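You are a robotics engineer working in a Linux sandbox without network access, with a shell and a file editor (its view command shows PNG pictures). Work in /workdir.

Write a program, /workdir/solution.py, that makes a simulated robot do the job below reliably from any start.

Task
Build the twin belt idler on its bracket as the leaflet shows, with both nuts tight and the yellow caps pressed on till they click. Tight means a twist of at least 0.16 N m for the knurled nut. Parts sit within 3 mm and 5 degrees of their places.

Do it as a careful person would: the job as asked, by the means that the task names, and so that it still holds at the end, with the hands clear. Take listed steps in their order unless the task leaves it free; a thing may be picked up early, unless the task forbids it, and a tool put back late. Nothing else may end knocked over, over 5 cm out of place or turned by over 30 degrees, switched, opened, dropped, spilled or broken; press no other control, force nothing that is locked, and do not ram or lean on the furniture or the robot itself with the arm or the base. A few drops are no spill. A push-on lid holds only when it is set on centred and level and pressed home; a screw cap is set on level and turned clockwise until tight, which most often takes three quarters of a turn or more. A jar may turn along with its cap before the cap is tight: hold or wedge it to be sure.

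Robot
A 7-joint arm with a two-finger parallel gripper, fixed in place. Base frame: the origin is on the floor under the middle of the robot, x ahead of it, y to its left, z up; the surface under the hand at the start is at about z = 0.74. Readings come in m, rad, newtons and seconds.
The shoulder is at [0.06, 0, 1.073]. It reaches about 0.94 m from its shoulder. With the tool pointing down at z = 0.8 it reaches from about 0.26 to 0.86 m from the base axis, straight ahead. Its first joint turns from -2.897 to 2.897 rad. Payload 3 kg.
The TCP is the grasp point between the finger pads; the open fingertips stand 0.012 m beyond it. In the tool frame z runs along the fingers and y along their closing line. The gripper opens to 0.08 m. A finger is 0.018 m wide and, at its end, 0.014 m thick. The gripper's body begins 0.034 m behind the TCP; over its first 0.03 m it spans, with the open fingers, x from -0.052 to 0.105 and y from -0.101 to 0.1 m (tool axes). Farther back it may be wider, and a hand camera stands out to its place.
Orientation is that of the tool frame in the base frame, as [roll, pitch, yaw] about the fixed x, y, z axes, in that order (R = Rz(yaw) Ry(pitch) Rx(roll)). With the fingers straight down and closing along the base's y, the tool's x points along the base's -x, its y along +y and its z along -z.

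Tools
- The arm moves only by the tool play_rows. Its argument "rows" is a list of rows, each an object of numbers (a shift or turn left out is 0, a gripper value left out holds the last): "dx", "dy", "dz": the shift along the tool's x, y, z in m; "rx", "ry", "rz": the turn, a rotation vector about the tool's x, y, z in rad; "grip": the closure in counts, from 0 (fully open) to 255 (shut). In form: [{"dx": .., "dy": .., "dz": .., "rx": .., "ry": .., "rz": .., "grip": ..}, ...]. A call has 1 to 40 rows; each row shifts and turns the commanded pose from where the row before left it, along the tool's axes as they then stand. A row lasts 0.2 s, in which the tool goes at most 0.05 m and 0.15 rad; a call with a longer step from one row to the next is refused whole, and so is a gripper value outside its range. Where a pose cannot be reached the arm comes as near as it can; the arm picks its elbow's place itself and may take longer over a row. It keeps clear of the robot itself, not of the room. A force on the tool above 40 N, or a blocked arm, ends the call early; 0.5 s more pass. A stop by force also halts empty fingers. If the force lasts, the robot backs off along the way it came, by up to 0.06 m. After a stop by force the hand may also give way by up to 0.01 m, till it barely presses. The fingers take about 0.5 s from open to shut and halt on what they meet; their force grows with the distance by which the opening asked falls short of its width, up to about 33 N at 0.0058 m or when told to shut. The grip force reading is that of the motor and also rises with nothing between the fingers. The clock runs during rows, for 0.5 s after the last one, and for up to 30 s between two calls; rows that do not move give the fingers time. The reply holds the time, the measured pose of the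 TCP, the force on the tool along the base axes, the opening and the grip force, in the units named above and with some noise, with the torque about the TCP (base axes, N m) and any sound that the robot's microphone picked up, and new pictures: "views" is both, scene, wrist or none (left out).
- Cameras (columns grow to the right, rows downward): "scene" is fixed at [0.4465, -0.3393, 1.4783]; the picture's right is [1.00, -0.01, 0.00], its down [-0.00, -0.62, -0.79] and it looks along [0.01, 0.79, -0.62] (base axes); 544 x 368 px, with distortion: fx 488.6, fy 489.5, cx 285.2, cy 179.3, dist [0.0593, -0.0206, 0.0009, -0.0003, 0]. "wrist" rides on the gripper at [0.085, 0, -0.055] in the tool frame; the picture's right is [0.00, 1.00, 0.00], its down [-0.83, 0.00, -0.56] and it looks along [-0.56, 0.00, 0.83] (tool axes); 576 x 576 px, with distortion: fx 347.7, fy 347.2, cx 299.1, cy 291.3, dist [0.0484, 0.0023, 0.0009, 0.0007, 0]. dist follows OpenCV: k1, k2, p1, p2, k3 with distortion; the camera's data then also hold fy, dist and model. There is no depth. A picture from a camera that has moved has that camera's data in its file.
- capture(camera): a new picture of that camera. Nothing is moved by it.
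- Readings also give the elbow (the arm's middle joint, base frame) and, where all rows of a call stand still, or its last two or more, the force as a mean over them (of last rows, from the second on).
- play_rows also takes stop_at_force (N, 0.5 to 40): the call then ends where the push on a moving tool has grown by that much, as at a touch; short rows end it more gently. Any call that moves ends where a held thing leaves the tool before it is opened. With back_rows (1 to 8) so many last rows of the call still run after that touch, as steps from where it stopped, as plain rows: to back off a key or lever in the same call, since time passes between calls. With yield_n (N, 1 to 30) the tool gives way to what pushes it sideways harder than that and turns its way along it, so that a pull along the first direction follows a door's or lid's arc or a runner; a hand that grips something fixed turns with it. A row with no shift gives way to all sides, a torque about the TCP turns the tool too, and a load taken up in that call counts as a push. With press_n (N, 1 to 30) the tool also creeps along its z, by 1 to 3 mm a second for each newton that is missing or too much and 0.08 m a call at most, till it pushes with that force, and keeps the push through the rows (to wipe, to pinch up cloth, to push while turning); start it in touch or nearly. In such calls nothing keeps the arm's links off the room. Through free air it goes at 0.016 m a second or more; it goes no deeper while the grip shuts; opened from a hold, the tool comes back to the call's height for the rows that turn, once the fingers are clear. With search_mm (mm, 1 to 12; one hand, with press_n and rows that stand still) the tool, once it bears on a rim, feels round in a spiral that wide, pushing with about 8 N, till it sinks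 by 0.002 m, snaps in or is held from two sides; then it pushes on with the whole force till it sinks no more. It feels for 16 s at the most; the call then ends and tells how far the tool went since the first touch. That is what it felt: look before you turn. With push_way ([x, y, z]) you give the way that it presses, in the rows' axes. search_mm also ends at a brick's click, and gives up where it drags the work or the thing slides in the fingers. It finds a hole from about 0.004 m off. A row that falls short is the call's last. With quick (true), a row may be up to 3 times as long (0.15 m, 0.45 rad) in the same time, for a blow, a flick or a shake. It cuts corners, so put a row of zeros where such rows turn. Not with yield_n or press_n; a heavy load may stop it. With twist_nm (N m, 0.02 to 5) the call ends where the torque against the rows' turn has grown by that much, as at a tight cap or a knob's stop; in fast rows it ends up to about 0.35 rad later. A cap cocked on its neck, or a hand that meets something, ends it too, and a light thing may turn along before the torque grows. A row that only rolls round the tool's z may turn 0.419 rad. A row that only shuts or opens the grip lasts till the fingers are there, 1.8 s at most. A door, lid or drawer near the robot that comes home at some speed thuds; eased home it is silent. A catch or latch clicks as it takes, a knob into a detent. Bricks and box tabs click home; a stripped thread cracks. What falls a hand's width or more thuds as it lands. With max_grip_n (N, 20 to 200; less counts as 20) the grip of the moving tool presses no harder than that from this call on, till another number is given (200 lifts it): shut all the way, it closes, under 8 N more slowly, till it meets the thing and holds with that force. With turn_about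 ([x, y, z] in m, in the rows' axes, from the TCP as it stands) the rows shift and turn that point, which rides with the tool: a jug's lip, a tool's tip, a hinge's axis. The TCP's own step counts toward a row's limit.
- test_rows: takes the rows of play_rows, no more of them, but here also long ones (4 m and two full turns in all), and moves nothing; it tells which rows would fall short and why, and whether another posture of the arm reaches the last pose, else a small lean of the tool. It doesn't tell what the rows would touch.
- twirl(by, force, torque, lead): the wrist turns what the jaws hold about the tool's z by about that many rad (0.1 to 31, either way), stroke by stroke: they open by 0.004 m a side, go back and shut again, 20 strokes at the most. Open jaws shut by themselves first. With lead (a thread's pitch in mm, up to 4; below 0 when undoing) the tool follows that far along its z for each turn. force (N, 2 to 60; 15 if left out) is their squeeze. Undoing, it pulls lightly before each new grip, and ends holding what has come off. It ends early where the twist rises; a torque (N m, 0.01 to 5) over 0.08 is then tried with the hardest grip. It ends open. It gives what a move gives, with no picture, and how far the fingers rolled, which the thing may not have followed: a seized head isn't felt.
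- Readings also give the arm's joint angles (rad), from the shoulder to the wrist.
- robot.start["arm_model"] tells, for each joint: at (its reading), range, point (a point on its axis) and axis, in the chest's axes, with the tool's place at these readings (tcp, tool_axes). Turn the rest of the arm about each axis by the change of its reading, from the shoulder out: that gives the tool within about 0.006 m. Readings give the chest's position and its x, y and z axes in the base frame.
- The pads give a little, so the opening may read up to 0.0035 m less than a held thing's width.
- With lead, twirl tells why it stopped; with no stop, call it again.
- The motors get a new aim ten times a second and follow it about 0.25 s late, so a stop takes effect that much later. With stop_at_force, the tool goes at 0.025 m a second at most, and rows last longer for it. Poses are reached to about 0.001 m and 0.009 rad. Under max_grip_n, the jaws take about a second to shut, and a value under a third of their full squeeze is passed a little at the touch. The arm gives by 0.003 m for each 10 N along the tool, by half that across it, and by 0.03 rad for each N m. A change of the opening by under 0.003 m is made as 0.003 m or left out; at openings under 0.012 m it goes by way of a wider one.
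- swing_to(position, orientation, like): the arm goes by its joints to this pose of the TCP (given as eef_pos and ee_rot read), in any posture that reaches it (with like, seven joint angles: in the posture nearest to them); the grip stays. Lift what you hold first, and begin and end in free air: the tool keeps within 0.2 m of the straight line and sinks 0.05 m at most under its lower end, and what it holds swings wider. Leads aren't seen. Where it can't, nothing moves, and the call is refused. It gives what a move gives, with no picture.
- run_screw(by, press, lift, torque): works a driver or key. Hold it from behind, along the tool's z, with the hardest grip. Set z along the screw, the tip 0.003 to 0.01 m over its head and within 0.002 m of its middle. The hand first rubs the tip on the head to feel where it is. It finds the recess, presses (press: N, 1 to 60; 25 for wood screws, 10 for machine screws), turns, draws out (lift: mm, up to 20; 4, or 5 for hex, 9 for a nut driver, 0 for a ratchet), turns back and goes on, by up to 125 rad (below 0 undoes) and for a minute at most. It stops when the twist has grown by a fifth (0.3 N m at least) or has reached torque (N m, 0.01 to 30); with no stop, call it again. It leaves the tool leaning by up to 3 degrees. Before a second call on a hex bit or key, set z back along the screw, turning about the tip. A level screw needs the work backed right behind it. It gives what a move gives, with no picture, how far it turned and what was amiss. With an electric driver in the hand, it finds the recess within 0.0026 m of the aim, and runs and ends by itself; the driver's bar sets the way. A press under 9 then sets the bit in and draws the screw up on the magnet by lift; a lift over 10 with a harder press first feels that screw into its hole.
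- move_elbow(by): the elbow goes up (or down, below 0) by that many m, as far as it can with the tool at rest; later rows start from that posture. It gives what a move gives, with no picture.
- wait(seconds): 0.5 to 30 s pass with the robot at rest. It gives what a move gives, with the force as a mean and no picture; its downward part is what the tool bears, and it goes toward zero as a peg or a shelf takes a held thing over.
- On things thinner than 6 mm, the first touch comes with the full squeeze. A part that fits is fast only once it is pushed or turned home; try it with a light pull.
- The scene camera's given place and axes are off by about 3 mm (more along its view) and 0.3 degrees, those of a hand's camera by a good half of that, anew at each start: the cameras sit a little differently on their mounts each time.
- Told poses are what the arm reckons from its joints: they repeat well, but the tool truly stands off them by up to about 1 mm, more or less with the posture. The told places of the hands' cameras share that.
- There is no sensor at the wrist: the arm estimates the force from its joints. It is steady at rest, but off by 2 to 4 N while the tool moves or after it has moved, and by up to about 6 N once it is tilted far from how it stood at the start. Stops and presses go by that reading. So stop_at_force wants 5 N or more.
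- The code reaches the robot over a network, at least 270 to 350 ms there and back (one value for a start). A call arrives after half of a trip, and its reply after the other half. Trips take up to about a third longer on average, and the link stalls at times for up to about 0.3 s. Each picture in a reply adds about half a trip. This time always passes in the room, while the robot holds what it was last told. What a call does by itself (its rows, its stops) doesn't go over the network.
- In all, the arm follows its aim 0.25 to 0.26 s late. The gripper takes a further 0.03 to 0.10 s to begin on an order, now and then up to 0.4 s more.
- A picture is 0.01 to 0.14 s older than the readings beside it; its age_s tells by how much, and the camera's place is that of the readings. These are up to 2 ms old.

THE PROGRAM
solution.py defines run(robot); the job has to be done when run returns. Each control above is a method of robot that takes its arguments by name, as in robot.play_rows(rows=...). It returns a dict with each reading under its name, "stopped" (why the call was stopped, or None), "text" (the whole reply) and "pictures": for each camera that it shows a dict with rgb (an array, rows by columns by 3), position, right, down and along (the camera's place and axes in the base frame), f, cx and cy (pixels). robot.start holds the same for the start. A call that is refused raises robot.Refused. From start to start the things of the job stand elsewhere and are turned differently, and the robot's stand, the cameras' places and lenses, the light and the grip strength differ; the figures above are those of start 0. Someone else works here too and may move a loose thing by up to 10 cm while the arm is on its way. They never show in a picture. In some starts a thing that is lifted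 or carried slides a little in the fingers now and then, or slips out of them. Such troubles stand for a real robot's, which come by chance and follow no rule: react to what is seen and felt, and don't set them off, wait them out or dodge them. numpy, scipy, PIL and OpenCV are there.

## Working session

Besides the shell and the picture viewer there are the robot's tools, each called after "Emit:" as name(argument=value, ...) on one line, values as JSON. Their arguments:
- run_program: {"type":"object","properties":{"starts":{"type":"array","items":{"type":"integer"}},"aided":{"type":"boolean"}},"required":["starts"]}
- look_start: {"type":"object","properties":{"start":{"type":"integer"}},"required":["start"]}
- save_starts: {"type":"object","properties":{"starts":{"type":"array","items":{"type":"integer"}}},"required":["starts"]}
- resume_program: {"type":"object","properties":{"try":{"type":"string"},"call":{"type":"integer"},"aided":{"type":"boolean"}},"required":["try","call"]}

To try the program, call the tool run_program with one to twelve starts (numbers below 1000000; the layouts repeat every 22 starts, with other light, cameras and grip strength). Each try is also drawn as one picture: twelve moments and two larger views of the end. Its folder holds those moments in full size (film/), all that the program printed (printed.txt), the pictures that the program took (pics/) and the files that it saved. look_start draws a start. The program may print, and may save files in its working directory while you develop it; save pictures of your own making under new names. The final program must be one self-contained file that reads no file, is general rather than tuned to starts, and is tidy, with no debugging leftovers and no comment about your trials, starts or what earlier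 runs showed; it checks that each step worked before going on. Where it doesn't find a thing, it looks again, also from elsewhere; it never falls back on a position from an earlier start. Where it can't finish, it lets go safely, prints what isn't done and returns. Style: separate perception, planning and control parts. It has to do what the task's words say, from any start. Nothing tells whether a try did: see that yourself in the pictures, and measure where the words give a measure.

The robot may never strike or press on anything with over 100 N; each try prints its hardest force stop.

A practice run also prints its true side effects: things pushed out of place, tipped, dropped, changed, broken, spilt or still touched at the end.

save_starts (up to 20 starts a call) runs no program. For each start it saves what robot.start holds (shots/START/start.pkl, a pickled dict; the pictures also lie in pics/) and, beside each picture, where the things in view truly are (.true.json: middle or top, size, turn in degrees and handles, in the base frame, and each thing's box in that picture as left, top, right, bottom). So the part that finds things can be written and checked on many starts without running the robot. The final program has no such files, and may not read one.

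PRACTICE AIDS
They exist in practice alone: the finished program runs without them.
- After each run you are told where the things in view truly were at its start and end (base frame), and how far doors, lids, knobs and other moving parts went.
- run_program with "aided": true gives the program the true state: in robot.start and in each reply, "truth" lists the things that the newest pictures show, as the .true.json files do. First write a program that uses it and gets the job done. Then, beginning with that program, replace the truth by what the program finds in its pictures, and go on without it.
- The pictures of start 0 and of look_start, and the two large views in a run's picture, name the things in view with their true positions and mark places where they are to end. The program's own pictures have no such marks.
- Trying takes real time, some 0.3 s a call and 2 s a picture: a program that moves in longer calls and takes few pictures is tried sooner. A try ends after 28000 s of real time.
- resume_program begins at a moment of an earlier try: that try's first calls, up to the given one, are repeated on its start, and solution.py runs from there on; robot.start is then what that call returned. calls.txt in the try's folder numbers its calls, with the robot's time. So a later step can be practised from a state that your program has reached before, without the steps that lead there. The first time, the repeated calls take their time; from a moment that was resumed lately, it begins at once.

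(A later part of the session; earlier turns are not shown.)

View /workdir/pics/a.png

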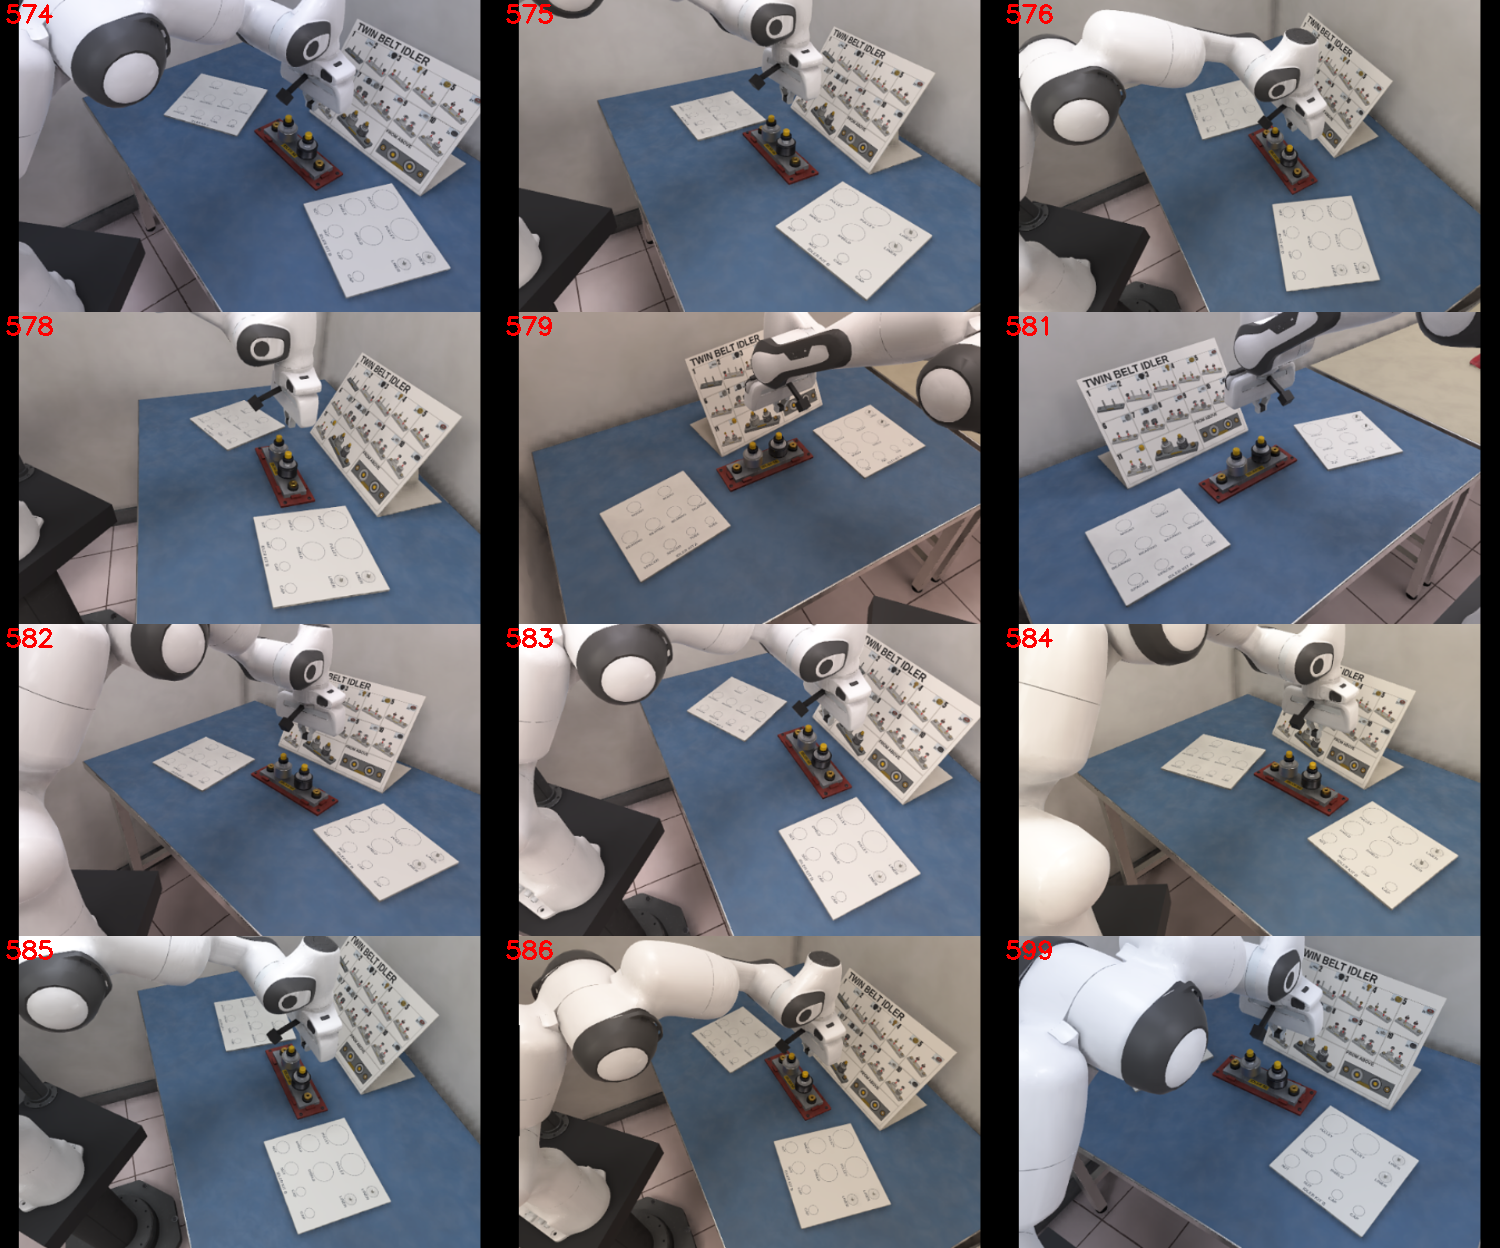

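View /workdir/runs/055_start578/film.png

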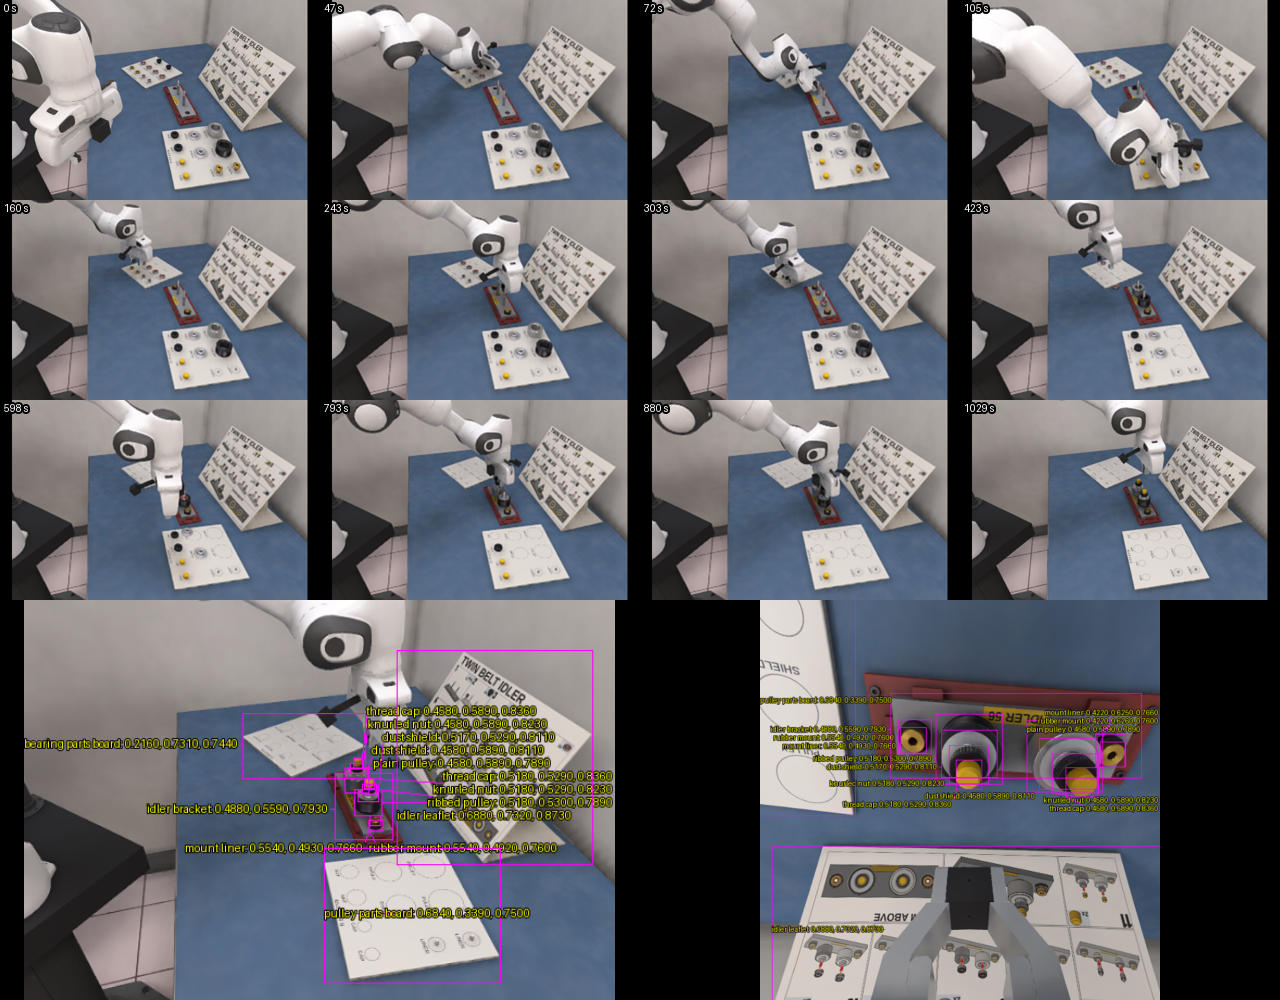

